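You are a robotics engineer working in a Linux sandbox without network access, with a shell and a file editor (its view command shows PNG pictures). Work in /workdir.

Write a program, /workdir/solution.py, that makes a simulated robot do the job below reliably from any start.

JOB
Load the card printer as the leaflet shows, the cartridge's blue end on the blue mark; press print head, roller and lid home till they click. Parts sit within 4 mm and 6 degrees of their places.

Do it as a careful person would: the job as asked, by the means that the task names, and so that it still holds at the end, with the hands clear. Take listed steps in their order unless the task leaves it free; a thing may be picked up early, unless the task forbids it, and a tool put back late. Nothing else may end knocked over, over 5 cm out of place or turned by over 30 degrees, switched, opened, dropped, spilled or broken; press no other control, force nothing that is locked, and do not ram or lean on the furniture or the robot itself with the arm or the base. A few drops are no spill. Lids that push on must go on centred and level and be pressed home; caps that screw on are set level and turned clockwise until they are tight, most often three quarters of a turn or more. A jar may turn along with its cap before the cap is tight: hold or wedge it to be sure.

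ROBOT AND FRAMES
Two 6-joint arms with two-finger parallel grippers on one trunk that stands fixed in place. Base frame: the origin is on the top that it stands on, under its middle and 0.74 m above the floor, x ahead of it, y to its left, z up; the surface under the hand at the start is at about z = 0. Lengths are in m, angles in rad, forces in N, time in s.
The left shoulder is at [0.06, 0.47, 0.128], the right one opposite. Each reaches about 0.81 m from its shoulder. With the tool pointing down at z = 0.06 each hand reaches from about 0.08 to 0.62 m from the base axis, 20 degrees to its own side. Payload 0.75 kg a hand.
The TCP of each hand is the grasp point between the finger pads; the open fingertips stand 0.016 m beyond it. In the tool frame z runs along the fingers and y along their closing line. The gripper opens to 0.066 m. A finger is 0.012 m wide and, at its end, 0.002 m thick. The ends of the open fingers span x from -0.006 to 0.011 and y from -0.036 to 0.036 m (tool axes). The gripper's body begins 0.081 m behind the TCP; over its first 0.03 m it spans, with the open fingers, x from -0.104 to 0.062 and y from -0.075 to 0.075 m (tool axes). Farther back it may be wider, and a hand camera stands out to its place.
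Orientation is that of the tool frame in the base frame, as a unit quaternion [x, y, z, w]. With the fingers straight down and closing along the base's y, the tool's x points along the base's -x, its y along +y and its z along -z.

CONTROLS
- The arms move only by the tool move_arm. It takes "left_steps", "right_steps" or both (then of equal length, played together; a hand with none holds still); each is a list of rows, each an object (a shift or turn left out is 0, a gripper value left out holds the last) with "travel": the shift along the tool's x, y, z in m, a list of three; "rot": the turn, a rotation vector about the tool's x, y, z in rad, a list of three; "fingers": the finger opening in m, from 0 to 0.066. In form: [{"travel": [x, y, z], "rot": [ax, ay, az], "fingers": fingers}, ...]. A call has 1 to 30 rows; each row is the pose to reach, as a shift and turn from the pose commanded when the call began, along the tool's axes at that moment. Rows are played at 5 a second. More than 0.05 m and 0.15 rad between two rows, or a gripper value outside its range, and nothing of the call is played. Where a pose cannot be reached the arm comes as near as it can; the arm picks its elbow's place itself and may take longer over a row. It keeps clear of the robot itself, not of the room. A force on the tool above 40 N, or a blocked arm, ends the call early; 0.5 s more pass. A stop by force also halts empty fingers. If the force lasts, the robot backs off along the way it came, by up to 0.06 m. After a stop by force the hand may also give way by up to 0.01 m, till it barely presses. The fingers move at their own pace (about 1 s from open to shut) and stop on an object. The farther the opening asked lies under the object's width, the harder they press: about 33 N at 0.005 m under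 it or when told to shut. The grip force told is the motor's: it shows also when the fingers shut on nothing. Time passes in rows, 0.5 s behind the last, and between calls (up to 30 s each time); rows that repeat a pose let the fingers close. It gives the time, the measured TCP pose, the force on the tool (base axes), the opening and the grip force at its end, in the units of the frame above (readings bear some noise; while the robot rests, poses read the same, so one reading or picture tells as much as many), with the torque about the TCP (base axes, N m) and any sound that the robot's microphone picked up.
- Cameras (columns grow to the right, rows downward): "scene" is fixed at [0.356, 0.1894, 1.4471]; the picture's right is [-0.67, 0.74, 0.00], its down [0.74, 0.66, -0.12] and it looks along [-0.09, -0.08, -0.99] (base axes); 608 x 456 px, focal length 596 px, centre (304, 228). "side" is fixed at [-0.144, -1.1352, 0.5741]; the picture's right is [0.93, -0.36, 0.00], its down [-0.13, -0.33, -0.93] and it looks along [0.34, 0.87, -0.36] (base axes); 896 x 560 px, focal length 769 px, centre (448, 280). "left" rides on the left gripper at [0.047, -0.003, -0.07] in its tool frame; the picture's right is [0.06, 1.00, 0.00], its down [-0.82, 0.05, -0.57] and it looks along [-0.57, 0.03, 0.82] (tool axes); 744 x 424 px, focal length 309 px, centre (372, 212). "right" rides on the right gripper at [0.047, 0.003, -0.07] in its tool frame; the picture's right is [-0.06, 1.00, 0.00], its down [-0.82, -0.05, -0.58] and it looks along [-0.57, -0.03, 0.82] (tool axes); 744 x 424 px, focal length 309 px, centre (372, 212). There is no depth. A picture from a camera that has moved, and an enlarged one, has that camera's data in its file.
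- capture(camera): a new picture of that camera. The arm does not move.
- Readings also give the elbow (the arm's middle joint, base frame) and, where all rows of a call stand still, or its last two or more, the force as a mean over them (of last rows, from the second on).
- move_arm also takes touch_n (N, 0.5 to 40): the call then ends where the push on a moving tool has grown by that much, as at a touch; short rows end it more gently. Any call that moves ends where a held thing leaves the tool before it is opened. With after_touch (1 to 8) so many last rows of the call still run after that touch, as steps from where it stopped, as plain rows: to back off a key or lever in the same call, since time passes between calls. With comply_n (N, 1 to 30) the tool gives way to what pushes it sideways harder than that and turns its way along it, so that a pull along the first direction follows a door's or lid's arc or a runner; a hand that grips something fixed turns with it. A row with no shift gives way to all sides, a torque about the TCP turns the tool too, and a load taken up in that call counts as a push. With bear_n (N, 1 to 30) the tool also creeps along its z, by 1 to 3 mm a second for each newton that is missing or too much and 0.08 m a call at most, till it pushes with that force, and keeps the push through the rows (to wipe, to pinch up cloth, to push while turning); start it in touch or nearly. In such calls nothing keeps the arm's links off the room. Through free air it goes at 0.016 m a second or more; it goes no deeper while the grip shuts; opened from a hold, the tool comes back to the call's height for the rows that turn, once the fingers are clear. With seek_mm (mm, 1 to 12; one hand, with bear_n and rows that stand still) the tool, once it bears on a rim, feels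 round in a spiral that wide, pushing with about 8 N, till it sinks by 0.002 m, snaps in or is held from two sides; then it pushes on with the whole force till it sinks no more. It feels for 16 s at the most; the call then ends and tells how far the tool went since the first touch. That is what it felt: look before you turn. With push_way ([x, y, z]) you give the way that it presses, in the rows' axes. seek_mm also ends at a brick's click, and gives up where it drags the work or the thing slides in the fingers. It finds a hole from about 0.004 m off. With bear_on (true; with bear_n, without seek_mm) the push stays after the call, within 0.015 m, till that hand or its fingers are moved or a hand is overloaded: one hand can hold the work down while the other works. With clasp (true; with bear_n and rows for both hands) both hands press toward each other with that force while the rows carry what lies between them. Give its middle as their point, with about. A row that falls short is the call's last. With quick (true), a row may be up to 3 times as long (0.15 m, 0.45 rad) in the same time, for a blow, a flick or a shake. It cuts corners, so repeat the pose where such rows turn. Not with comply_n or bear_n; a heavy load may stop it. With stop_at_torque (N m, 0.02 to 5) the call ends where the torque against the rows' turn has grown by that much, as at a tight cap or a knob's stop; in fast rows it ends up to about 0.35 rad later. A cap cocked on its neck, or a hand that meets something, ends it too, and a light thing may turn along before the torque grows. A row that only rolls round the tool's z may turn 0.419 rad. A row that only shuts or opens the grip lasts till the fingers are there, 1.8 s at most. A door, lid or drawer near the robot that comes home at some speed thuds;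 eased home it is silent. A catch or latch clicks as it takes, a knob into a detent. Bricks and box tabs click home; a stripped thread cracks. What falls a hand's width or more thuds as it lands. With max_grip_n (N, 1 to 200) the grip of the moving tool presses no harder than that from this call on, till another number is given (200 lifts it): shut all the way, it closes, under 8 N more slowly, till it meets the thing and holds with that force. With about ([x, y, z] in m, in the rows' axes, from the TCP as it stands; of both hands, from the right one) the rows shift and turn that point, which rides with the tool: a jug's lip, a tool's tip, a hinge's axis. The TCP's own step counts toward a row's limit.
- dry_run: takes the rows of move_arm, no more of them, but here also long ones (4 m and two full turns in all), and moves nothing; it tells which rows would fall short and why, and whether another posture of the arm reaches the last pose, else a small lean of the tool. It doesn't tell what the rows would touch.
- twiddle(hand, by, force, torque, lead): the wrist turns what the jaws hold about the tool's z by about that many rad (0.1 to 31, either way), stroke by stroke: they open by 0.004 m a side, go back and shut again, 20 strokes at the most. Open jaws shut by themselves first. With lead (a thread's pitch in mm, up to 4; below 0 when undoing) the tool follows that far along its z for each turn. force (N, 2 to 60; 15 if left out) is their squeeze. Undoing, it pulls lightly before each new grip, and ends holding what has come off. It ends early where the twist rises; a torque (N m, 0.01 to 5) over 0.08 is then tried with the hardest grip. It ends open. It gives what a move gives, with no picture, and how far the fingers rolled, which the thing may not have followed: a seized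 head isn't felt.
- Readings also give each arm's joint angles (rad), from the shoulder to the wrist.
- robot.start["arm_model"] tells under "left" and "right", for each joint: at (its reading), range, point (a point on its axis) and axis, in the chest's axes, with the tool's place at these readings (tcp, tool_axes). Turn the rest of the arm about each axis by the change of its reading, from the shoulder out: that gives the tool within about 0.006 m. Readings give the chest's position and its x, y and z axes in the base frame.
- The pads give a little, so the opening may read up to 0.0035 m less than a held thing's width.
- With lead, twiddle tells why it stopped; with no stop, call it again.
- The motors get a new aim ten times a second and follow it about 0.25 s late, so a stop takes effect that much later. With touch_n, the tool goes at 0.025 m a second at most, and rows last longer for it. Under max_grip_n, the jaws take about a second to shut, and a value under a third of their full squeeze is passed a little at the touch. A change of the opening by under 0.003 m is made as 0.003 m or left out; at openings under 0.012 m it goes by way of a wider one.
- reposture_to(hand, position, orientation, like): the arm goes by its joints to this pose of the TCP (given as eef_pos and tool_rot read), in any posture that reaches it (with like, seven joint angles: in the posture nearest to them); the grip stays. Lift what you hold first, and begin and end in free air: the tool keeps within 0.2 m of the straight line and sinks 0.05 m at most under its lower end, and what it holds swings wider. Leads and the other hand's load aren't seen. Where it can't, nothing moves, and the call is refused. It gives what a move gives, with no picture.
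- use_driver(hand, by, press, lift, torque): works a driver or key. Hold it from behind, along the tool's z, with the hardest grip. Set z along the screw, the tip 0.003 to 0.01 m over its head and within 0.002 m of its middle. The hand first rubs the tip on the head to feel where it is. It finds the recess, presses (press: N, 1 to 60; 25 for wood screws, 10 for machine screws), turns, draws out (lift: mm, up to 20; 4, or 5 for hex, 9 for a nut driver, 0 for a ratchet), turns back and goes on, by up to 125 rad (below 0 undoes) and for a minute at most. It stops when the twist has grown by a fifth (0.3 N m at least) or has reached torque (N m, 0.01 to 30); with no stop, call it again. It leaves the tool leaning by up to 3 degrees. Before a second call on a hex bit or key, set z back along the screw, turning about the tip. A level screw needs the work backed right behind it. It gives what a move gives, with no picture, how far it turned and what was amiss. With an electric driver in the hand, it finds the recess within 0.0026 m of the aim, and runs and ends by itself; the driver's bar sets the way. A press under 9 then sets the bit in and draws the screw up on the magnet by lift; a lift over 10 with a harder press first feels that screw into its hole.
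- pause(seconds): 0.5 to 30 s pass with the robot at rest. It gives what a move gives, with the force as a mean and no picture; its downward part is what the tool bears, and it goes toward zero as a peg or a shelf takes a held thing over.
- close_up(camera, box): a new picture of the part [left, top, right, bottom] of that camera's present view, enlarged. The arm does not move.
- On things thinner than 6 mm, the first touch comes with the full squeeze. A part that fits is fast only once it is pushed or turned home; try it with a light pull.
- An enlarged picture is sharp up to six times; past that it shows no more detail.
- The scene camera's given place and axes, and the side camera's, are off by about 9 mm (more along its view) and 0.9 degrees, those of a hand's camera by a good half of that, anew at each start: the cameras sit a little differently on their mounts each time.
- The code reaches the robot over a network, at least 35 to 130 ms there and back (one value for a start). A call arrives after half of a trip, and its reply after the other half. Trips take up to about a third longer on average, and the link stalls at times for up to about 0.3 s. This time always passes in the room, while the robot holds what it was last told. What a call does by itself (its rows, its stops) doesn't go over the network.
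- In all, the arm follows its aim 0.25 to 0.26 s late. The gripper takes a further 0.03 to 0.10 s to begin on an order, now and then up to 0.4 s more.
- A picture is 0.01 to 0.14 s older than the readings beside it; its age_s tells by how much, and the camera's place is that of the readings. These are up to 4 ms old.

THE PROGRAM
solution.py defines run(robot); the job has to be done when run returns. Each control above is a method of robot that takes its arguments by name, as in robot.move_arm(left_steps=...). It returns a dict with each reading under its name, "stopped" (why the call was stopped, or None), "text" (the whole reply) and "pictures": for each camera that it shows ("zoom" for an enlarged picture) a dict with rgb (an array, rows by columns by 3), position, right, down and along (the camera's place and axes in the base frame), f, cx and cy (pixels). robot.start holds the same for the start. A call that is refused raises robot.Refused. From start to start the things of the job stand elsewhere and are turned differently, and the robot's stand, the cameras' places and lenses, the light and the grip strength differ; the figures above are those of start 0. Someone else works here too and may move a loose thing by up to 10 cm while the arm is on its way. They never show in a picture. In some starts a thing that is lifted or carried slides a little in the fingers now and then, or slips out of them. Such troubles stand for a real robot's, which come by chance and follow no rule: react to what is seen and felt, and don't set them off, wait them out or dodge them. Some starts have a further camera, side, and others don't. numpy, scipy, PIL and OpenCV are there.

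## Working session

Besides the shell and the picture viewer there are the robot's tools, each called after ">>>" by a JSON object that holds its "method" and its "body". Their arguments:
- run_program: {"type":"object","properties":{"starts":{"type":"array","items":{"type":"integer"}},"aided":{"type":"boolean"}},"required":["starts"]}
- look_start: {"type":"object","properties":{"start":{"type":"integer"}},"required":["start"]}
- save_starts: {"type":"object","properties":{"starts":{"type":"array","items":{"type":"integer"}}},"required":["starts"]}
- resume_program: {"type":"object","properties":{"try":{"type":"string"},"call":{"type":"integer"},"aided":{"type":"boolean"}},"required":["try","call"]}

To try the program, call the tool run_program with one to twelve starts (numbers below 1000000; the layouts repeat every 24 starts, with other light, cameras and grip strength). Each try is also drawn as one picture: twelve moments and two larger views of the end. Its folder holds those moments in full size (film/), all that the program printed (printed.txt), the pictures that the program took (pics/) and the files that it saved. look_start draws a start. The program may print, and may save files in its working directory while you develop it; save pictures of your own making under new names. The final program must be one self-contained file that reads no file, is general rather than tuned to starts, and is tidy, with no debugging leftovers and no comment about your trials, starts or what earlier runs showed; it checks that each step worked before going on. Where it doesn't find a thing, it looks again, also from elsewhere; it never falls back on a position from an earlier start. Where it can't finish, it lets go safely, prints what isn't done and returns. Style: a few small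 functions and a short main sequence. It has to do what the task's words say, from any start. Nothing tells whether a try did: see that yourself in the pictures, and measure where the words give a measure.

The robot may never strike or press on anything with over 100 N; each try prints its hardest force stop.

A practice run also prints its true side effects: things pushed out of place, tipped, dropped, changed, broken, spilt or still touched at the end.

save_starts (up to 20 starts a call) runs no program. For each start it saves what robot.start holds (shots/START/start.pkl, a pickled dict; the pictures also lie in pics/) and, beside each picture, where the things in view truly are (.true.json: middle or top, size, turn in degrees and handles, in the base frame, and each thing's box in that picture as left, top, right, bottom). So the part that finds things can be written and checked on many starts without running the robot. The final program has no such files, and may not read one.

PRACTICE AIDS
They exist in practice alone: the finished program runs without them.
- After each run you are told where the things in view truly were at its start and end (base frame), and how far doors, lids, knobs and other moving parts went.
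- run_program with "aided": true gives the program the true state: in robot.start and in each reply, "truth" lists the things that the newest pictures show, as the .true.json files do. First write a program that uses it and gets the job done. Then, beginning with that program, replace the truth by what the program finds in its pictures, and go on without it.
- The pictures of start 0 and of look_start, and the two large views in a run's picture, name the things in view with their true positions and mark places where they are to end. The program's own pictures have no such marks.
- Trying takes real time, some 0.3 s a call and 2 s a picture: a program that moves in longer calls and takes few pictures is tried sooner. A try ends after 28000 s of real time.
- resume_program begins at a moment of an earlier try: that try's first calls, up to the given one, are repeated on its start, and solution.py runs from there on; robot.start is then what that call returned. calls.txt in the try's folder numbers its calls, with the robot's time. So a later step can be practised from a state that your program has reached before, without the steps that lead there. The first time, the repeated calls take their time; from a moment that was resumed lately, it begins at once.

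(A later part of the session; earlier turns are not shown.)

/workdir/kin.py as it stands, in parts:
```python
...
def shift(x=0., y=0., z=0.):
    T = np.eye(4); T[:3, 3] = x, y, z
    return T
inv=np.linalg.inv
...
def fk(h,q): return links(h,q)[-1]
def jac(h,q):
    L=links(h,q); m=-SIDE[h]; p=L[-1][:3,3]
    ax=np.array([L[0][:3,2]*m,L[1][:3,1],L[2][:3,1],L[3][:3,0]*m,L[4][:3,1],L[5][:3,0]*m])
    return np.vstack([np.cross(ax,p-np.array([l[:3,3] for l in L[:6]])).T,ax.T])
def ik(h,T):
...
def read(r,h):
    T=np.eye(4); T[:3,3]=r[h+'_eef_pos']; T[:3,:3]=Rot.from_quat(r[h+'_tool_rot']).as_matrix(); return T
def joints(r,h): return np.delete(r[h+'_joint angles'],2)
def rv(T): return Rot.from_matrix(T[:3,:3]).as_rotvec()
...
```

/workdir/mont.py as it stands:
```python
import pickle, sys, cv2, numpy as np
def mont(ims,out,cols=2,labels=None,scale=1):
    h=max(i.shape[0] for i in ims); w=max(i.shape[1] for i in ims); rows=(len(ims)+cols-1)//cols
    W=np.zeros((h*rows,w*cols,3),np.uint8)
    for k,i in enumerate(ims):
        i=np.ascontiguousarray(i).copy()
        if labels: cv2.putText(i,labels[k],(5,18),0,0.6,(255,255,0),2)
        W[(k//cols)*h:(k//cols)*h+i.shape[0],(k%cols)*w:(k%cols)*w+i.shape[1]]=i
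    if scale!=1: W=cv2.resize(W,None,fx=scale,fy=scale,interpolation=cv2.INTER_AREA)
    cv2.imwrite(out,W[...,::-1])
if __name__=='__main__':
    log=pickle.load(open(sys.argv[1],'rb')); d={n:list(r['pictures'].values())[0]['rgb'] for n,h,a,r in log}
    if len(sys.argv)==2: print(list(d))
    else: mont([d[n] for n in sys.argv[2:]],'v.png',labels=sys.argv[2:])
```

View /workdir/v.png

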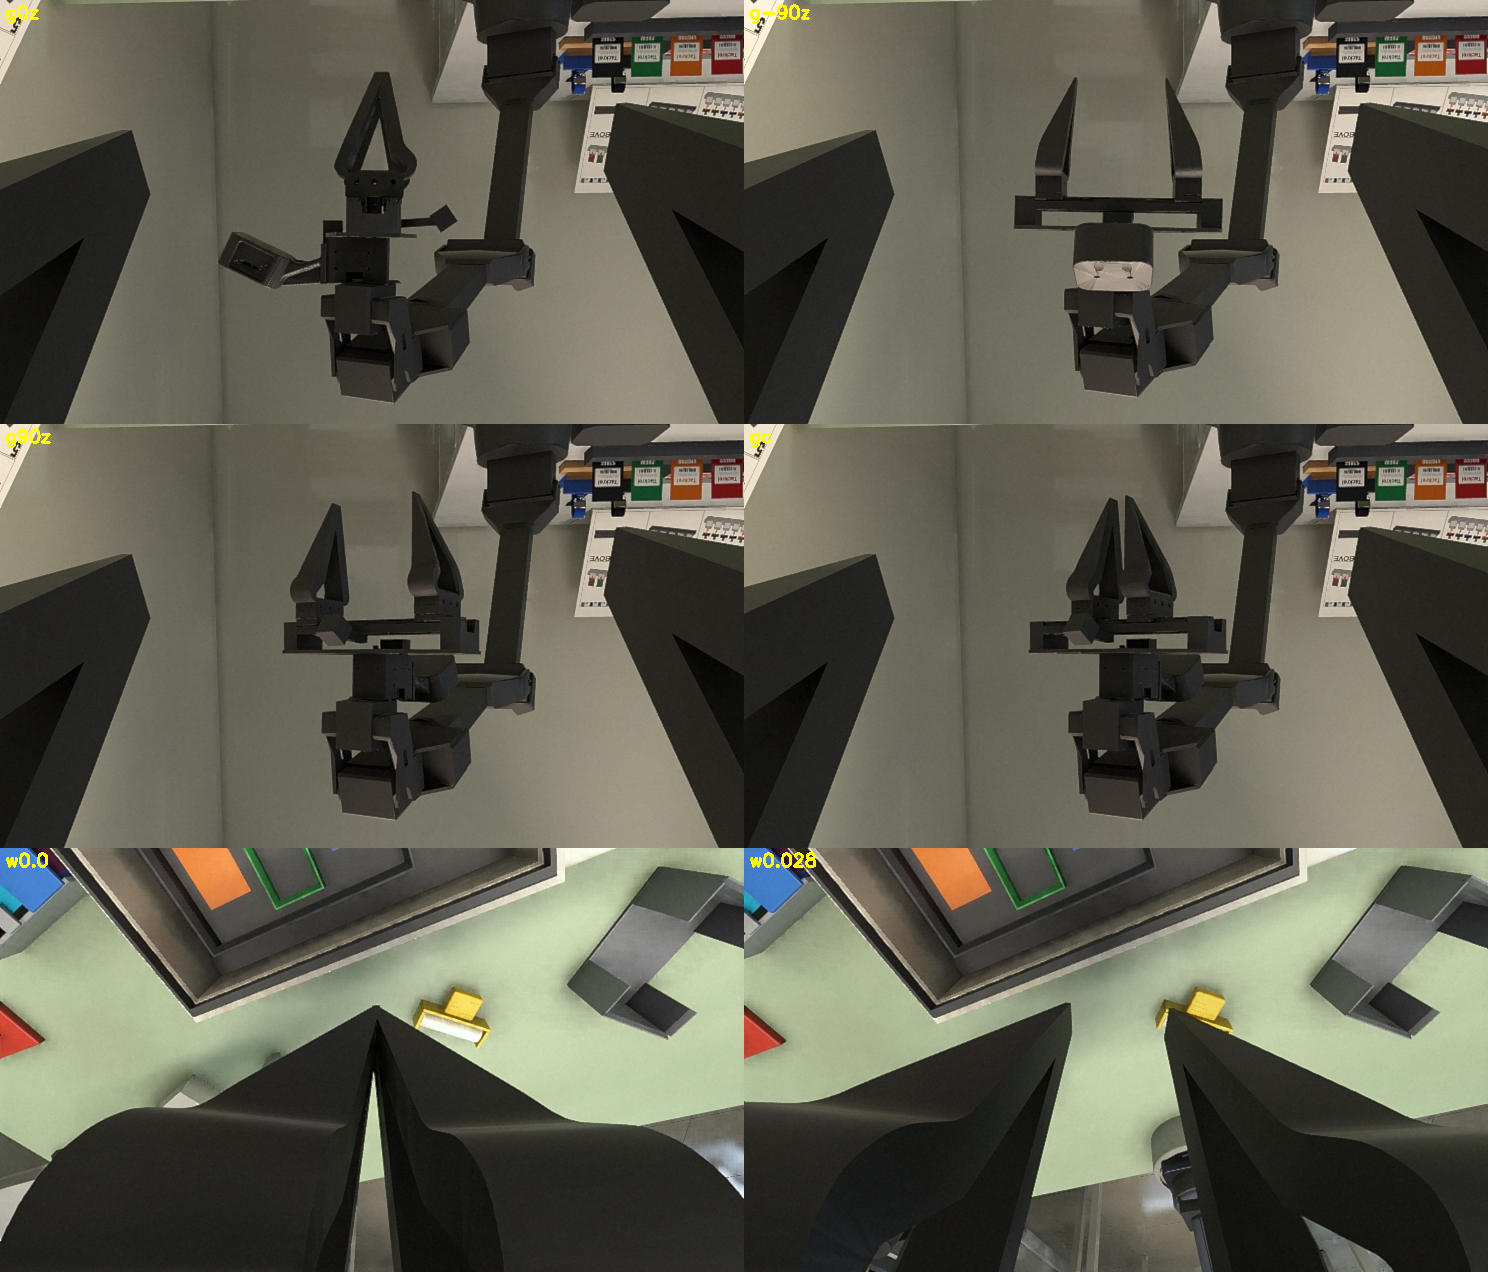

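```bash
cd /workdir; rm v.png; cat > plot.py <<'E'
import cv2, numpy as np
def scatter(sets,w=260,h=200,title=''):
    im=np.full((h,w,3),255,np.uint8); X=np.concatenate([s[0] for s in sets]); Y=np.concatenate([s[1] for s in sets])
    x0,x1,y0,y1=X.min(),X.max(),Y.min(),Y.max(); f=lambda x,y:(int(10+(x-x0)/(x1-x0+1e-12)*(w-20)),int(h-14-(y-y0)/(y1-y0+1e-12)*(h-30)))
    cv2.line(im,f(x0,0),f(x1,0),(200,)*3); cv2.line(im,f(0,y0),f(0,y1),(200,)*3); cv2.rectangle(im,(0,0),(w-1,h-1),(0,0,0))
    for s,c in zip(sets,[(0,0,255),(0,160,0),(255,0,0),(200,0,200),(0,150,200),(0,0,0)]*9):
        for x,y in zip(*s): cv2.circle(im,f(x,y),2,c,-1)
    cv2.putText(im,f'{title} y {y0:.3g}..{y1:.3g}',(3,12),0,0.42,(0,0,0)); cv2.putText(im,f'x {x0:.3g}..{x1:.3g}',(3,h-3),0,0.42,(0,0,0))
    return im
def grid(rows,out='v.png'): cv2.imwrite(out,np.vstack([np.hstack(r) for r in rows]))
E
cat > k1.py <<'E'
import pickle
from kin import *
from plot import *
np.set_printoptions(precision=4,suppress=True,linewidth=200)
rows=[]
for k,f in enumerate(('mv1.pkl','mv2.pkl')):
    st,mv=pickle.load(open(f,'rb')); A=[[] for _ in range(6)]; B=[[] for _ in range(6)]
    for g in range(3):
        m=mv[g*45:g*45+45]; h=m[0][0]
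        qc=np.array([x[1] for x in m]); qm=np.array([joints(x[2],h) for x in m]); qi=np.array([ik(h,read(x[2],h)) for x in m])
        tau=np.array([jac(h,q).T@np.r_[x[2][h+'_wrist_force'],x[2][h+'_moment']] for q,x in zip(qm,m)])
        print(h,(qi-qm).mean(0),(qi-qm).std(0))
        for j in range(6):
            A[j].append(((qc[1:,j]-qm[:-1,j])*1e3,(qc[1:,j]-qm[1:,j])*1e3)); B[j].append(((qc-qm)[:,j]*1e3,tau[:,j]))
    rows+=[[scatter(a) for a in A],[scatter(b) for b in B]]
grid(rows)
E
python3 k1.py
```

```text
left [ 0.0003 -0.0019  0.0025 -0.0007 -0.001   0.0007] [0.0006 0.0015 0.0025 0.0009 0.0019 0.0009]
left [ 0.0003 -0.0012  0.002  -0.0007 -0.0004  0.0012] [0.0007 0.0009 0.0008 0.001  0.001  0.0012]
right [ 0.0001 -0.0021  0.0025 -0.0009 -0.0013  0.0013] [0.0007 0.0006 0.0011 0.0009 0.001  0.001 ]
left [ 0.0003 -0.0016  0.0022 -0.0009 -0.001   0.0009] [0.0008 0.001  0.0016 0.001  0.0014 0.001 ]
left [ 0.0004 -0.0014  0.0017 -0.0007 -0.0004  0.0012] [0.001  0.0008 0.0009 0.0008 0.0011 0.0014]
right [-0.     -0.0021  0.0029 -0.0007 -0.0014  0.0008] [0.0007 0.0009 0.0015 0.0008 0.0014 0.0011]
```

View /workdir/v.png

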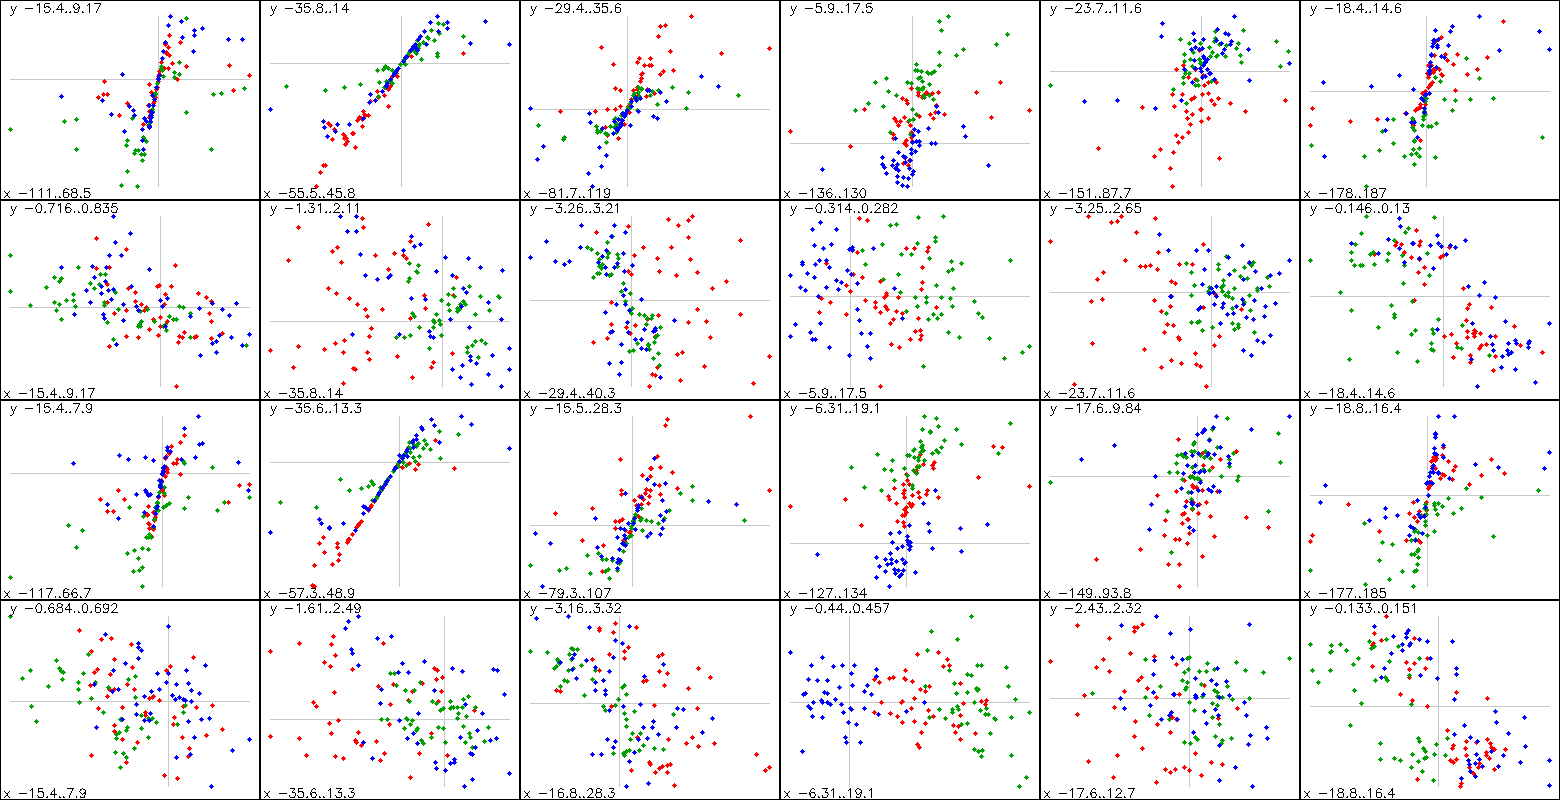

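```bash
cd /workdir; cat > k2.py <<'E'
import pickle
from kin import *
from plot import *
np.set_printoptions(precision=2,suppress=True,linewidth=200)
for f in ('mv1.pkl','mv2.pkl'):
    st,mv=pickle.load(open(f,'rb'))
    for g in range(3):
        m=mv[g*45:g*45+45]; h=m[0][0]
        qm=np.array([joints(x[2],h) for x in m])
        for hyp in (1,2,3):
            C=[fk(h,m[0][1])]
            for a,b in zip(m,m[1:]):
                D=inv(fk(h,a[1]))@fk(h,b[1]); c=C[-1]; A=c[:3,:3] if hyp==1 else read(a[2],h)[:3,:3]
                n=np.eye(4); n[:3,3]=c[:3,3]+A@D[:3,3]; n[:3,:3]=Rot.from_rotvec((A if hyp<3 else c[:3,:3])@rv(D)).as_matrix()@c[:3,:3]; C.append(n)
            qc=np.array([ik(h,c) for c in C]); e=qc-qm
            for sg in (1,-1):
                tau=np.array([jac(h,q).T@np.r_[x[2][h+'_wrist_force'],sg*np.array(x[2][h+'_moment'])] for q,x in zip(qm,m)])
                print(g,hyp,sg,'corr',np.array([np.corrcoef(e[:,j],tau[:,j])[0,1] for j in range(6)]),'sd e',e.std(0)*1e3,'sd tau',tau.std(0))
    break
for x in mv[:12]: print((x[1]-joints(x[2],'left'))*1e3,x[2]['left_wrist_force'],x[2]['left_moment'])
print(mv[3][2]['text'])
E
python3 k2.py
```

```text
0 1 1 corr [-0.4   0.05 -0.06 -0.17 -0.38 -0.8 ] sd e [ 3.49  9.46 11.91  3.01  6.27  4.99] sd tau [0.25 0.98 1.95 0.12 1.7  0.07]
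0 1 -1 corr [-0.42  0.04 -0.06  0.26 -0.36  0.8 ] sd e [ 3.49  9.46 11.91  3.01  6.27  4.99] sd tau [0.3  1.03 1.99 0.11 1.73 0.07]
0 2 1 corr [-0.38  0.04 -0.02 -0.17 -0.38 -0.82] sd e [ 3.42  9.7  13.    3.31  6.59  5.05] sd tau [0.25 0.98 1.95 0.12 1.7  0.07]
0 2 -1 corr [-0.42  0.03 -0.03  0.27 -0.35  0.82] sd e [ 3.42  9.7  13.    3.31  6.59  5.05] sd tau [0.3  1.03 1.99 0.11 1.73 0.07]
0 3 1 corr [-0.37  0.02 -0.01 -0.18 -0.39 -0.8 ] sd e [ 3.44  9.85 13.17  3.02  6.7   5.06] sd tau [0.25 0.98 1.95 0.12 1.7  0.07]
0 3 -1 corr [-0.39  0.01 -0.01  0.26 -0.37  0.8 ] sd e [ 3.44  9.85 13.17  3.02  6.7   5.06] sd tau [0.3  1.03 1.99 0.11 1.73 0.07]
1 1 1 corr [-0.68 -0.22 -0.88 -0.52  0.2  -0.48] sd e [5.45 5.67 6.45 3.68 3.44 5.17] sd tau [0.18 0.48 1.46 0.14 0.76 0.07]
1 1 -1 corr [-0.45 -0.19 -0.87 -0.03  0.29  0.48] sd e [5.45 5.67 6.45 3.68 3.44 5.17] sd tau [0.23 0.49 1.46 0.13 0.76 0.07]
1 2 1 corr [-0.66 -0.17 -0.88 -0.48  0.17 -0.48] sd e [5.48 5.37 6.31 4.   3.43 5.06] sd tau [0.18 0.48 1.46 0.14 0.76 0.07]
1 2 -1 corr [-0.44 -0.14 -0.88  0.02  0.26  0.48] sd e [5.48 5.37 6.31 4.   3.43 5.06] sd tau [0.23 0.49 1.46 0.13 0.76 0.07]
1 3 1 corr [-0.67 -0.17 -0.88 -0.52  0.16 -0.5 ] sd e [5.27 5.24 6.25 3.66 3.17 5.03] sd tau [0.18 0.48 1.46 0.14 0.76 0.07]
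1 3 -1 corr [-0.45 -0.14 -0.88 -0.03  0.25  0.5 ] sd e [5.27 5.24 6.25 3.66 3.17 5.03] sd tau [0.23 0.49 1.46 0.13 0.76 0.07]
2 1 1 corr [-0.59 -0.62 -0.58 -0.16 -0.32 -0.82] sd e [ 5.43 10.07  8.57  2.59  4.54  6.6 ] sd tau [0.29 1.   1.63 0.13 0.97 0.08]
2 1 -1 corr [-0.71 -0.61 -0.58  0.28 -0.27  0.82] sd e [ 5.43 10.07  8.57  2.59  4.54  6.6 ] sd tau [0.33 1.04 1.67 0.16 1.   0.08]
2 2 1 corr [-0.59 -0.58 -0.56 -0.09 -0.29 -0.77] sd e [ 5.62 10.48  9.59  2.67  4.91  7.13] sd tau [0.29 1.   1.63 0.13 0.97 0.08]
2 2 -1 corr [-0.71 -0.56 -0.56  0.32 -0.24  0.77] sd e [ 5.62 10.48  9.59  2.67  4.91  7.13] sd tau [0.33 1.04 1.67 0.16 1.   0.08]
2 3 1 corr [-0.59 -0.58 -0.55 -0.16 -0.32 -0.81] sd e [ 5.48 10.6   9.52  2.59  4.69  6.67] sd tau [0.29 1.   1.63 0.13 0.97 0.08]
2 3 -1 corr [-0.71 -0.56 -0.56  0.28 -0.26  0.81] sd e [ 5.48 10.6   9.52  2.59  4.69  6.67] sd tau [0.33 1.04 1.67 0.16 1.   0.08]
[  5.18 -30.88  40.28   4.72 -17.47   4.1 ] [5.3, -7.8, 2.7] [0.11, -0.01, -0.06]
[  1.83 -22.92  31.83   2.94 -23.69   1.09] [-3.5, 7.6, -3.1] [0.06, 0.1, -0.06]
[ -4.67 -23.69  27.6    2.45 -16.77  -0.07] [-0.9, 1.5, -1.2] [0.1, 0.01, 0.07]
[-3.25 -6.21 19.21  3.49 -5.3   3.5 ] [-1.1, 1.4, 1.9] [0.0, -0.08, -0.01]
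[  1.6  -12.42  19.28   2.9  -12.54   1.78] [-1.1, 5.2, -0.7] [0.08, 0.02, -0.08]
[ -3.45 -11.15  16.49   6.96 -10.93   1.33] [-5.5, 8.6, -2.7] [0.05, -0.01, -0.1]
[ -2.21 -35.83  35.58   4.2  -20.02   3.24] [8.5, -13.9, 2.4] [0.1, -0.03, -0.07]
[ -0.06 -22.26  14.76   7.55  -9.78   0.04] [4.4, -8.4, 1.3] [-0.11, 0.02, -0.06]
[  3.44 -15.66   7.54   1.49  -5.81   3.61] [6.6, -10.4, 2.1] [0.03, 0.09, -0.11]
[ -0.25 -14.81 -11.04   3.32  -4.65  -3.3 ] [4.8, -7.1, 1.0] [0.05, 0.1, 0.08]
[ -5.48 -20.63   5.36   5.4   -0.73  -9.5 ] [7.9, -13.6, 2.0] [-0.12, -0.01, 0.07]
[  2.43 -14.01   7.52  -0.35 -10.34  -2.67] [-2.3, 4.4, -3.0] [-0.1, -0.03, 0.02]
time: 10.6
left_eef_pos: [0.312, -0.0028, 0.1728]
left_tool_rot: [0.003, 1.0, -0.023, -0.02]
left_wrist_force: [-1.1, 1.4, 1.9]
left_mean force: [-0.22, -0.15, 1.72]
left_moment: [0.0, -0.08, -0.01]
left_width: 0.0661
left_grip_force: 0.0
left_joint angles: [1.059, 0.686, 0.0, 0.719, 0.058, 1.717, 1.061]
left_elbow: [0.175, 0.2639, 0.3229]
right_eef_pos: [0.3015, -0.4488, 0.2454]
right_tool_rot: [-0.002, 1.0, 0.008, -0.002]
right_wrist_force: [4.7, 2.6, 2.5]
right_mean force: [4.85, 1.91, 2.68]
right_moment: [-0.05, 0.05, -0.07]
right_width: 0.0661
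right_grip_force: 0.0
right_joint angles: [0.073, -0.382, 0.0, 1.897, 0.017, 1.628, 0.07]
right_elbow: [0.004, -0.474, 0.4289]
left joints allow a turn about the tool's z of: [4.014, -1.92]
chest position: [-0.0001, -0.0001, 0.1282]
chest axes: [[1.0, 0.0, 0.0], [0.0, 1.0, 0.0], [0.0, 0.0, 1.0]]
```

```bash
cd /workdir
cat > ba0.py <<'E'
import pickle
from kin import *
from scipy.optimize import least_squares
np.set_printoptions(precision=4,suppress=True,linewidth=200)
log=pickle.load(open('parts1.pkl','rb')); D={n:list(r['pictures'].values())[0] for n,h,a,r in log}
N=None
obs={'bay_0_z':dict(blue=[(251,151),(321,152),(322,241),(257,240)],orange=[(450,156),(519,158),(505,245),(440,244)],green=[(348,121),(428,123),(416,277),(346,276)],yellow=[(114,106),(191,108),(209,280),N],cart=[(213,101),(562,112),(524,301),(236,294)],lid=[N,(647,87),(566,381),N],top=[N,(664,57),N,N]),
'bay_-45_z':dict(blue=[(260,241),(307,201),(371,262),(327,299)],orange=[(403,117),(461,65),(525,143),(468,188)],green=[(301,167),(358,114),(467,234),(412,277)],yellow=[(156,290),(195,252),(318,354),(281,383)],cart=[(199,233),(446,8),(583,178),(344,351)]),
'bay_-90':dict(lid=[(301,289),(270,52),(490,62),(433,293)],top=[N,(264,39),(497,54),N],orange=[(352,123),(350,85),(406,88),(402,126)],blue=[(351,208),(350,181),(396,183),(395,209)],tray=[(338,337),N,N,(394,340)]),
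'tray_45_z':dict(tray=[(287,20),(519,235),(384,357),(150,203)])}
R0=dict(blue=[.05,.02,.012,.05],orange=[.13,.02,.012,.05],green=[.09,.033,.015,.06],yellow=[0,.036,.013,.06],cart=[.09,.042,.064,.06],lid=[.07,.07,.107,.105],top=[.07,.075,.11,.097],tray=[-.11,.035,.05,.06])
def camT(p):
    T=np.eye(4); T[:3,:3]=np.array([p['right'],p['down'],p['along']]).T; T[:3,3]=p['position']; return T
def res(x):
    out=[]; R=dict(zip(R0,x[:32].reshape(8,4)))
    for i,(n,o) in enumerate(obs.items()):
        d=x[32+6*i:38+6*i]; p=D[n]; T=camT(p); T[:3,:3]=Rot.from_rotvec(d[3:]).as_matrix()@T[:3,:3]; T[:3,3]+=d[:3]-[.355,-.065,0]
        out+=list(d/np.array([.008]*3+[.05]*3))
        for k,pts in o.items():
            cy,hx,hy,z=R[k]
            for (sx,sy),uv in zip([(-1,-1),(-1,1),(1,1),(1,-1)],pts):
                if uv: c=inv(T)@[sx*hx,cy+sy*hy,z,1]; out+=[p['cx']+p['f']*c[0]/c[2]-uv[0],p['cy']+p['f']*c[1]/c[2]-uv[1]]
    out+=[(R['lid'][3]-.105)*1e4,(R['blue'][3]-R['orange'][3])*1e4,(R['top'][0]-R['lid'][0])*1e4,(R['top'][1]-.075)*1e3,(R['top'][0]+R['top'][2]-.175)*1e3]
    return np.array(out)
s=least_squares(res,np.r_[np.ravel(list(R0.values())),np.zeros(24)],loss='soft_l1')
for k,v in zip(R0,s.x[:32].reshape(8,4)): print(k,v*1e3)
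print(s.x[32:].reshape(4,6),np.abs(s.fun).mean())
pickle.dump(dict(zip(obs,s.x[32:].reshape(4,6))),open('ba0.pkl','wb'))
E
python3 ba0.py; python3 - <<'E'
import pickle,cv2
log=pickle.load(open('/workdir/parts1.pkl','rb')); D={n:list(r['pictures'].values())[0] for n,h,a,r in log}
import numpy as np
g=lambda i:(255*(i/255.)**0.55).astype(np.uint8)
a=cv2.resize(g(D['bay_0_z']['rgb'][30:400,330:700]),None,fx=2.2,fy=2.2,interpolation=cv2.INTER_CUBIC); b=cv2.resize(g(D['tray_45_z']['rgb'][10:380,330:700]),None,fx=2.2,fy=2.2,interpolation=cv2.INTER_CUBIC)
cv2.imwrite('/workdir/v.png',np.hstack([a,b])[...,::-1])
E
```

```text
blue [41.3199 21.5752 15.0729 58.0368]
orange [127.5274  21.5443  15.2167  58.0337]
green [84.2968 36.6148 16.4885 64.3177]
yellow [-10.893   40.1189  14.5263  65.0679]
cart [84.3068 45.182  68.6466 69.5878]
lid [ 64.4479  65.0138 104.2492 104.9966]
top [ 64.4479  72.6607 110.2613  97.1039]
tray [-110.2849   36.2609   52.8773   75.7008]
[[-0.0015  0.0088  0.0125  0.011   0.0198 -0.019 ]
 [-0.0051  0.0112  0.0125  0.0129  0.0049 -0.0128]
 [ 0.0024  0.0105  0.0102  0.0084  0.0169 -0.0149]
 [ 0.0102 -0.0009  0.0019  0.052   0.0662  0.015 ]] 0.7815704957503053
```

View /workdir/v.png

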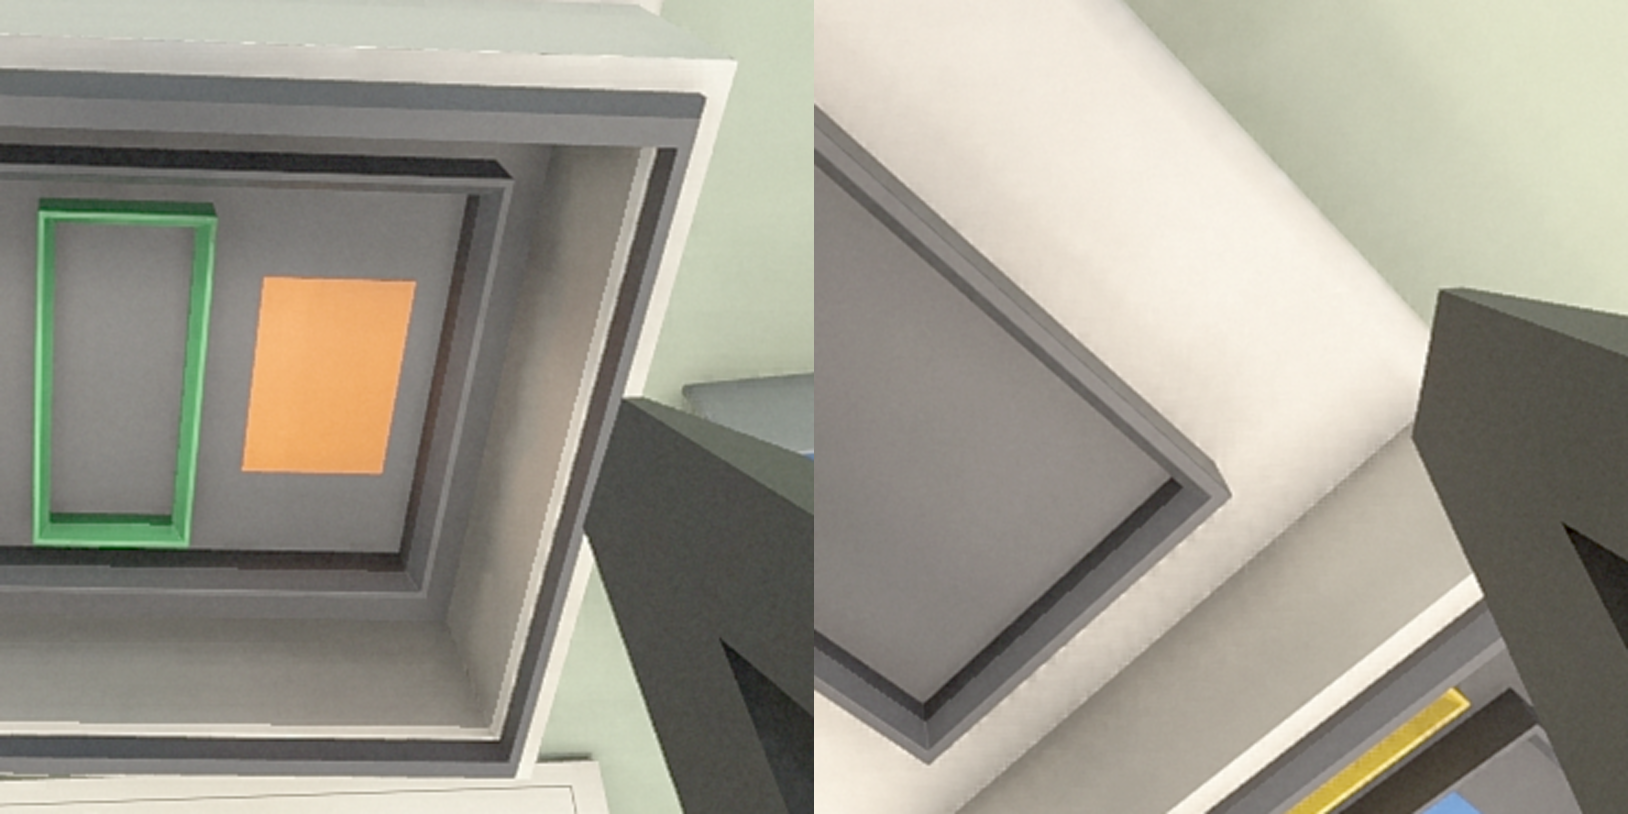

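```bash
cd /workdir; cat > vis.py <<'E'
import cv2, itertools
import numpy as np
from scipy.ndimage import map_coordinates
from kin import *
MM=1e-3
def apply(T,P): return P@T[:3,:3].T+T[:3,3]
def unit(v): return v/(np.linalg.norm(v,axis=-1,keepdims=True)+1e-12)
def twist(x):
    T=shift(*x[:3]); T[:3,:3]=Rot.from_rotvec(x[3:]).as_matrix(); return T
def untwist(T): return np.r_[T[:3,3],rv(T)]
class Shape:
    """Edges, solid boxes and coloured spots of a thing; sizes are given in mm."""
    def __init__(s,pitch,counts=None):
        s.pitch=pitch; s.edges=np.zeros((0,14)); s.solids=np.zeros((0,2,3)); s.counts=counts; s.made=[]
    def edge(s,a,b,n1=(0,0,1),n2=(0,0,1),r=0,w=1):
        a,b=np.array(a,float),np.array(b,float); n=max(1,round(np.linalg.norm(b-a)/s.pitch))
        if s.counts is not None: n=s.counts[len(s.made)]
        s.made.append(n)
        t=0.04+0.92*(np.arange(n)[:,None]+.5)/n
        s.edges=np.vstack([s.edges,np.hstack([(a+t*(b-a))*MM,np.tile(np.r_[unit(b-a),n1,n2,r*MM,w],(n,1))])])
    def rect(s,cy,hx,hy,z,w=1):
        c=[(-hx,cy-hy,z),(hx,cy-hy,z),(hx,cy+hy,z),(-hx,cy+hy,z)]
        for i in range(4): s.edge(c[i-1],c[i],w=w)
    def solid(s,x,y,z):
        s.solids=np.concatenate([s.solids,np.sort([x,y,z]).T[None]*MM])
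    def block(s,x,y,z,r=0,skip=''):
        s.solid(x,y,z); B=np.sort([x,y,z]); E=np.eye(3)
        for k,a,b in itertools.product(range(3),(0,1),(0,1)):
            i,j=(k+1)%3,(k+2)%3
            if 'xyzXYZ'[i+3*a] in skip or 'xyzXYZ'[j+3*b] in skip: continue
            p=E[i]*B[i,a]+E[j]*B[j,b]
            s.edge(p+E[k]*B[k,0],p+E[k]*B[k,1],E[i]*(2*a-1),E[j]*(2*b-1),r)
    def frame(s,cy,hx,hy,t,z):
        for g in (-1,1):
            s.solid((g*hx,g*(hx-t)),(cy-hy,cy+hy),z); s.solid((-hx,hx),(cy+g*hy,cy+g*(hy-t)),z)
    def outline(s,eye):
        P,t,n1,n2=(s.edges[:,i:i+3] for i in (0,3,6,9)); r,w=s.edges[:,12:13],s.edges[:,13]
        v=unit(eye-P); a,b=(n1*v).sum(1),(n2*v).sum(1); rim=a*b<0
        n=unit(np.cross(t,v)); n*=np.sign((n*(n1+n2)).sum(1))[:,None]
        n=np.where(rim[:,None],n,unit(n1+n2))
        w=w*np.where(rim|(r[:,0]==0),1,0.35)*(np.maximum(a,b)>0)
        return P+r*(n-n1-n2),t,w,P
    def hides(s,eye,P,margin=-0.3*MM):
        if not len(s.solids): return np.zeros(len(P),bool)
        d=1/(P-eye+1e-12)[:,None]
        a,b=(s.solids[:,0]-margin-eye)*d,(s.solids[:,1]+margin-eye)*d
        near,far=np.minimum(a,b).max(2),np.maximum(a,b).min(2)
        return ((near<far)&(near<1)&(far>0)).any(1)
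class View:
    def __init__(s,pic):
        s.rgb=pic['rgb']; s.f=pic['f']; s.c=np.array([pic['cx'],pic['cy']])-.5
        s.T=np.eye(4); u,_,vt=np.linalg.svd(np.array([pic['right'],pic['down'],pic['along']]).T); s.T[:3,:3]=u@vt; s.T[:3,3]=pic['position']
        s.img=cv2.GaussianBlur(np.sqrt(s.rgb.astype(np.float32)/255+0.02),(0,0),0.7)
        s.free=np.ones(s.rgb.shape[:2],np.uint8)
    def px(s,C): return s.c+s.f*C[...,:2]/np.maximum(C[...,2:],1e-3)
    def sees(s,uv):
        h,w=s.free.shape; u,v=np.round(uv).astype(int).T
        return (u>2)&(v>2)&(u<w-3)&(v<h-3)&(s.free[v.clip(0,h-1),u.clip(0,w-1)]>0)
def visible_edges(shape,view,M,blockers=()):
    """Edge samples of the shape at pose M (camera frame) that the view shows."""
    eye=inv(M)[:3,3]; P,t,w,sharp=shape.outline(eye); C=apply(M,P); uv=view.px(C)
    ok=(w>0)&(C[:,2]>0.02)&view.sees(uv); k=np.flatnonzero(ok)
    k=k[~shape.hides(eye,sharp[k])]
    for other,B in blockers: k=k[~other.hides(inv(B)[:3,3],apply(inv(B),C[k]),1*MM)]
    d=unit(view.px(apply(M,P[k]+t[k]*MM))-uv[k])
    return P[k],uv[k],np.c_[-d[:,1],d[:,0]],w[k],k
def edge_offsets(view,uv,n,reach):
    """For each sample, the offset along its normal to the most likely edge in the picture, and that edge's strength."""
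    s=np.arange(-reach-2,reach+3,dtype=np.float32); t=np.c_[n[:,1],-n[:,0]]
    prof=0
    for a in (-2,0,2):
        g=(uv[:,None]+s[:,None]*n[:,None]+a*t[:,None]).astype(np.float32)
        prof=prof+cv2.remap(view.img,g,None,cv2.INTER_LINEAR,borderMode=cv2.BORDER_REPLICATE)/3
    g=np.linalg.norm(prof[:,2:]-prof[:,:-2],axis=2); l,m,r=g[:,:-2],g[:,1:-1],g[:,2:]
    off=s[2:-2]+0.5*(r-l)/np.maximum(2*m-l-r,1e-6)
    strength=((m>=l)&(m>r))*np.clip((m-0.012)/(m+0.03),0,1)
    best=(strength*np.exp(-0.5*(s[2:-2]/(0.6*reach))**2)).argmax(1); i=np.arange(len(uv))
    return np.where(strength[i,best]>0,off[i,best],0),strength[i,best]
def edge_rows(view,M,P,n):
    C=apply(M,P); g=np.c_[n,-(n*C[:,:2]).sum(1)/C[:,2]]*view.f/C[:,2:]; g=g@M[:3,:3]
    return np.c_[g,np.cross(P,g)]
def refine(shape,view,M,sigma,reaches=(8,8,5,5,3,3,2,2),blockers=(),prior=None):
    prior=M if prior is None else prior; W=np.diag(1/np.array(sigma,float)**2); score=0
    for reach in reaches:
        P,uv,n,w,_=visible_edges(shape,view,M,blockers)
        if len(P)<10: return M,0,W
        off,q=edge_offsets(view,uv,n,reach); J=edge_rows(view,M,P,n); x=np.zeros(6); x0=untwist(inv(prior)@M)
        for _ in range(4):
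            k=w*q/(1+((off-J@x)/(0.3*reach))**2)**2/(0.5*reach)**2
            H=J.T@(J*k[:,None])+W; x=np.linalg.solve(H,J.T@(k*off)-W@x0)
        M=M@twist(x); score=(w*q*np.exp(-0.5*(off-J@x)**2)).sum()/w.sum()
    return M,score,H
def draw(shape,view,M,im=None,z=1,col=(255,0,255),blockers=()):
    if im is None: im=cv2.resize((255*(view.rgb/255.)**.7).astype(np.uint8),None,fx=z,fy=z,interpolation=cv2.INTER_CUBIC)
    P,uv,n,w,_=visible_edges(shape,view,M,blockers)
    for p in (uv+.5)*z-.5: cv2.circle(im,tuple(int(x) for x in p*16),int(14),col,-1,cv2.LINE_AA,4)
    return im
FINGER=np.array([(x,y,z) for z,xs,ys in ((17,(-7,12),(-1,4)),(-40,(-27,31),(0,22)),(-52,(-29,33),(0,25))) for x in xs for y in ys])*MM
def mask_fingers(view,mount,width,grow=4):
    for g in (-1,1):
        uv=view.px(apply(inv(mount),(FINGER+[0,width/2,0])*[1,g,1]))
        cv2.fillConvexPoly(view.free,cv2.convexHull(uv.clip(-9000,9000).astype(np.int32)),0)
    view.free=cv2.erode(view.free,np.ones((2*grow+1,)*2,np.uint8))
E
cat > cal.py <<'E'
import pickle
from vis import *
from mont import mont
np.set_printoptions(precision=2,suppress=True,linewidth=200)
def load(f):
    out={}
    for n,h,a,r in pickle.load(open(f,'rb')):
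        v=View(list(r['pictures'].values())[0]); v.tool=read(a,h); v.h=h; v.r=a; mask_fingers(v,inv(v.tool)@v.T,a[h+'_width'],int(v.f/25)); out[n]=v
    return out
def coarse(shape,v,M,R=60):
    """image-shift search on oriented edges"""
    P,uv,n,w,_=visible_edges(shape,v,M); im=cv2.GaussianBlur(v.img,(0,0),1.2)
    gx,gy=cv2.Sobel(im,-1,1,0)/4,cv2.Sobel(im,-1,0,1)/4; S=0; ch=[]
    for k in range(8):
        a=k*np.pi/8; g=np.linalg.norm(gx*np.cos(a)+gy*np.sin(a),axis=2)-np.linalg.norm(-gx*np.sin(a)+gy*np.cos(a),axis=2); g=g.clip(0); g=g/(g+0.05)*v.free
        ch.append(np.pad(cv2.GaussianBlur(g.astype(np.float32),(0,0),v.f/400),R))
    for (u,y),k,ww in zip(np.round(uv).astype(int),np.round(np.arctan2(n[:,1],n[:,0])/np.pi*8).astype(int)%8,w): S=S+ww*ch[k][y:y+2*R+1,u:u+2*R+1]
    dy,du=np.array(np.unravel_index(S.argmax(),S.shape))-R; c=uv.mean(0)
    a,b=unit(np.r_[(c-v.c)/v.f,1]),unit(np.r_[(c+[du,dy]-v.c)/v.f,1])
    return twist(np.r_[0,0,0,np.cross(a,b)])@M
def calibrate(make,par,fixed,views,Ms,reaches=(6,4,4,3,3,2,2,2),soft=1.5):
    names=[k for k in par if k not in fixed]; par=dict(par); p0=np.array([par[k] for k in names],float); Ms=list(Ms)
    for reach in reaches:
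        S=make(par,None); alt=[make({**par,k:par[k]+0.05},S.made) for k in names]; n_=len(names); N=n_+6*len(views); rows=[];offs=[];ws=[]
        for i,(v,M) in enumerate(zip(views,Ms)):
            P,uv,n,w,k=visible_edges(S,v,M); off,q=edge_offsets(v,uv,n,int(reach*max(1,v.f/600))); J=np.zeros((len(P),N)); E=edge_rows(v,M,P,n); J[:,n_+6*i:n_+6*i+6]=E
            eye=inv(M)[:3,3]
            for j,A in enumerate(alt): J[:,j]=((A.outline(eye)[0][k]-P)*E[:,:3]).sum(1)/0.05
            sc=max(1,v.f/600); rows.append(J/sc); offs.append(off/sc); ws.append(w*q)
        J,off,w=np.vstack(rows),np.concatenate(offs),np.concatenate(ws); x=np.zeros(N); W=np.r_[np.full(n_,1/soft**2),np.tile([1e4]*3+[1e2]*3,len(views))]
        x0=np.r_[np.array([par[k] for k in names])-p0,np.zeros(N-n_)]
        for _ in range(5):
            k=w/(1+((off-J@x)/(0.35*reach))**2)**2; H=J.T@(J*k[:,None])+np.diag(W); x=np.linalg.solve(H,J.T@(k*off)-W*x0)
        for j,kk in enumerate(names): par[kk]+=x[j]
        Ms=[M@twist(x[n_+6*i:n_+6*i+6]) for i,M in enumerate(Ms)]
    sd=np.sqrt(np.diag(inv(H)))
    print(', '.join(f'{k}={par[k]:.2f}({s:.1f})' for k,s in zip(names,sd)),'| inl',round((w*(abs(off-J@x)<.8)).sum()/w.sum(),2))
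    return par,Ms
E
cat > cal_p.py <<'E'
from cal import *
V=load('parts1.pkl')
def make(p,counts):
    s=Shape(6,counts); g=p['g']
    for c in (-40,40): s.rect(g+c,20,p['my'],p['zm'])
    for k,cy in (('g',g),('y',p['y']),('c',g),('t',p['t'])):
        hx,hy,z=p[k+'x'],p[k+'y'],p[k+'z']; z0=p['zd'] if k=='t' else p['zf']; ix,iy=p[k+'ix'],p[k+'iy']
        s.rect(cy,hx,hy,z); s.rect(cy,hx,hy,z0); s.rect(cy,ix,iy,p[k+'0']); s.rect(cy,ix,iy,p[k+'1'])
        s.frame(cy,hx,hy,1.2,(z0-1,z)); s.frame(cy,hx,hy,3,(z0-1,p[k+'1'])) 
    b=p['b']
    s.rect(b,p['wx'],p['wy'],p['wz']); s.rect(b,p['wix'],p['wiy'],p['wz']); s.frame(b,p['wx'],p['wy'],p['wx']-p['wix'],(50,p['wz']))
    for a in (-1,1):
        for c in (-1,1): s.edge((a*p['wx'],b+c*p['wy'],p['zd']),(a*p['wx'],b+c*p['wy'],p['wz']),(a,0,0),(0,c,0))
    s.rect(b,p['rx'],p['ry'],p['wz']); s.rect(b,p['rix'],p['riy'],p['wz']); s.rect(b,p['rix'],p['riy'],105); s.rect(b,p['rtx'],p['rty'],105); s.rect(b,p['rx'],p['ry'],p['rz'])
    s.frame(b,p['rx'],p['ry'],p['rx']-p['rix'],(90,p['rz'])); s.frame(b,p['rtx'],p['rty'],p['rtx']-p['rix'],(90,105))
    s.block((-75,75),(-175,175),(p['z0'],p['zd']),p['br'])
    return s
par=dict(g=83,my=14,zm=61.4,y=-5,t=-110,zd=60,zf=61,b=65,gx=34,gy=15.5,gz=67,gix=31,giy=12.6,g0=61,g1=64,yx=37,yy=13.5,yz=67.5,yix=34,yiy=10.6,y0=61,y1=64,cx=42,cy=63.7,cz=72,cix=38.8,ciy=60.8,c0=61,c1=67,tx=35,ty=51,tz=69,tix=32,tiy=48,t0=61,t1=65,
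 wx=68,wy=103.5,wz=97.5,wix=56,wiy=92,rx=63,ry=99,rix=58,riy=94,rtx=60.5,rty=96.5,rz=101,z0=3,br=8)
if __name__=='__main__':
    W=shift(.355,-.065,0); names=['bay_0_z','bay_-45_z','bay_-90_z','bay_0','bay_-45','bay_-90','tray_0','tray_45','tray_90','tray_0_z','tray_45_z','tray_90_z']; S=make(par,None); Ms=[]
    for n in names:
        v=V[n]
        if n.startswith('bay'): M=coarse(S,v,inv(v.T)@W,40)
        else: M=max((refine(S,v,coarse(S,v,inv(v.T)@W@shift(0,-.11,.06)@twist(np.r_[0,0,z,a,b,0])@shift(0,.11,-.06),50),[.02]*3+[.1]*3) for z in (-.01,0,.01) for a in (-.05,0,.05) for b in (-.05,0,.05)),key=lambda r:r[1])[0] if not n.endswith('z') else Ms[-3]
        M,sc,_=refine(S,v,M,[.02]*3+[.1]*3); Ms.append(M); print(n,round(sc,2),untwist(inv(W)@v.T@M)*np.r_[[1e3]*3,[57.3]*3])
    par,Ms=calibrate(make,par,[],[V[n] for n in names],Ms,soft=3)
    S=make(par,None); pickle.dump((par,names,Ms),open('calp.pkl','wb'))
    mont([draw(S,V[names[i]],Ms[i]) for i in (0,2,6,7,9,11)],'v.png')
E
python3 cal_p.py
```

```text
bay_0_z 0.33 [-0.38 -8.79  2.66  0.27  0.44  0.47]
bay_-45_z 0.49 [ 2.34 -7.56  4.97 -0.88 -0.57  0.65]
bay_-90_z 0.54 [ 6.35 -4.79  3.25 -0.17 -1.84  0.79]
bay_0 0.48 [  1.13 -10.04   4.62  -1.09  -1.15   0.48]
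bay_-45 0.57 [ 2.72 -7.84  4.02 -0.83 -0.11  0.94]
bay_-90 0.56 [ 6.48 -5.92  3.75 -0.26 -1.9   0.82]
tray_0 0.49 [ 7.94 -6.9   3.78 -1.85 -3.27 -0.47]
tray_45 0.61 [  7.31 -12.32   1.62  -2.17  -1.49  -0.33]
tray_90 0.62 [ 10.41 -15.34  -0.71  -2.19  -1.84  -0.3 ]
tray_0_z 0.4 [ 7.5  -7.71  4.09 -2.08 -2.75 -0.66]
tray_45_z 0.43 [  7.17 -12.29   2.45  -1.71  -1.45  -0.35]
tray_90_z 0.5 [ 10.49 -11.25   1.07   0.4   -1.95  -0.42]
g=85.12(0.1), my=14.13(0.0), zm=60.93(0.1), y=-3.16(0.1), t=-110.65(0.1), zd=55.05(0.3), zf=60.55(0.2), b=65.32(0.1), gx=33.52(0.1), gy=15.33(0.1), gz=67.13(0.2), gix=30.54(0.1), giy=12.47(0.1), g0=60.70(0.2), g1=64.75(0.2), yx=36.69(0.1), yy=13.79(0.1), yz=67.76(0.2), yix=33.57(0.1), yiy=10.09(0.1), y0=60.78(0.3), y1=64.73(0.2), cx=41.18(0.0), cy=63.13(0.1), cz=71.64(0.1), cix=38.68(0.1), ciy=60.59(0.1), c0=61.00(3.0), c1=67.94(0.1), tx=35.26(0.1), ty=50.80(0.1), tz=72.38(0.2), tix=31.66(0.1), tiy=47.50(0.1), t0=60.52(0.2), t1=65.93(0.2), wx=67.96(0.1), wy=103.97(0.1), wz=98.37(0.1), wix=55.44(0.1), wiy=92.45(0.1), rx=63.86(0.1), ry=99.31(0.1), rix=57.70(0.1), riy=94.94(0.1), rtx=61.87(0.1), rty=97.23(0.1), rz=98.76(0.1), z0=9.52(1.0), br=1.27(0.3) | inl 0.81
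```

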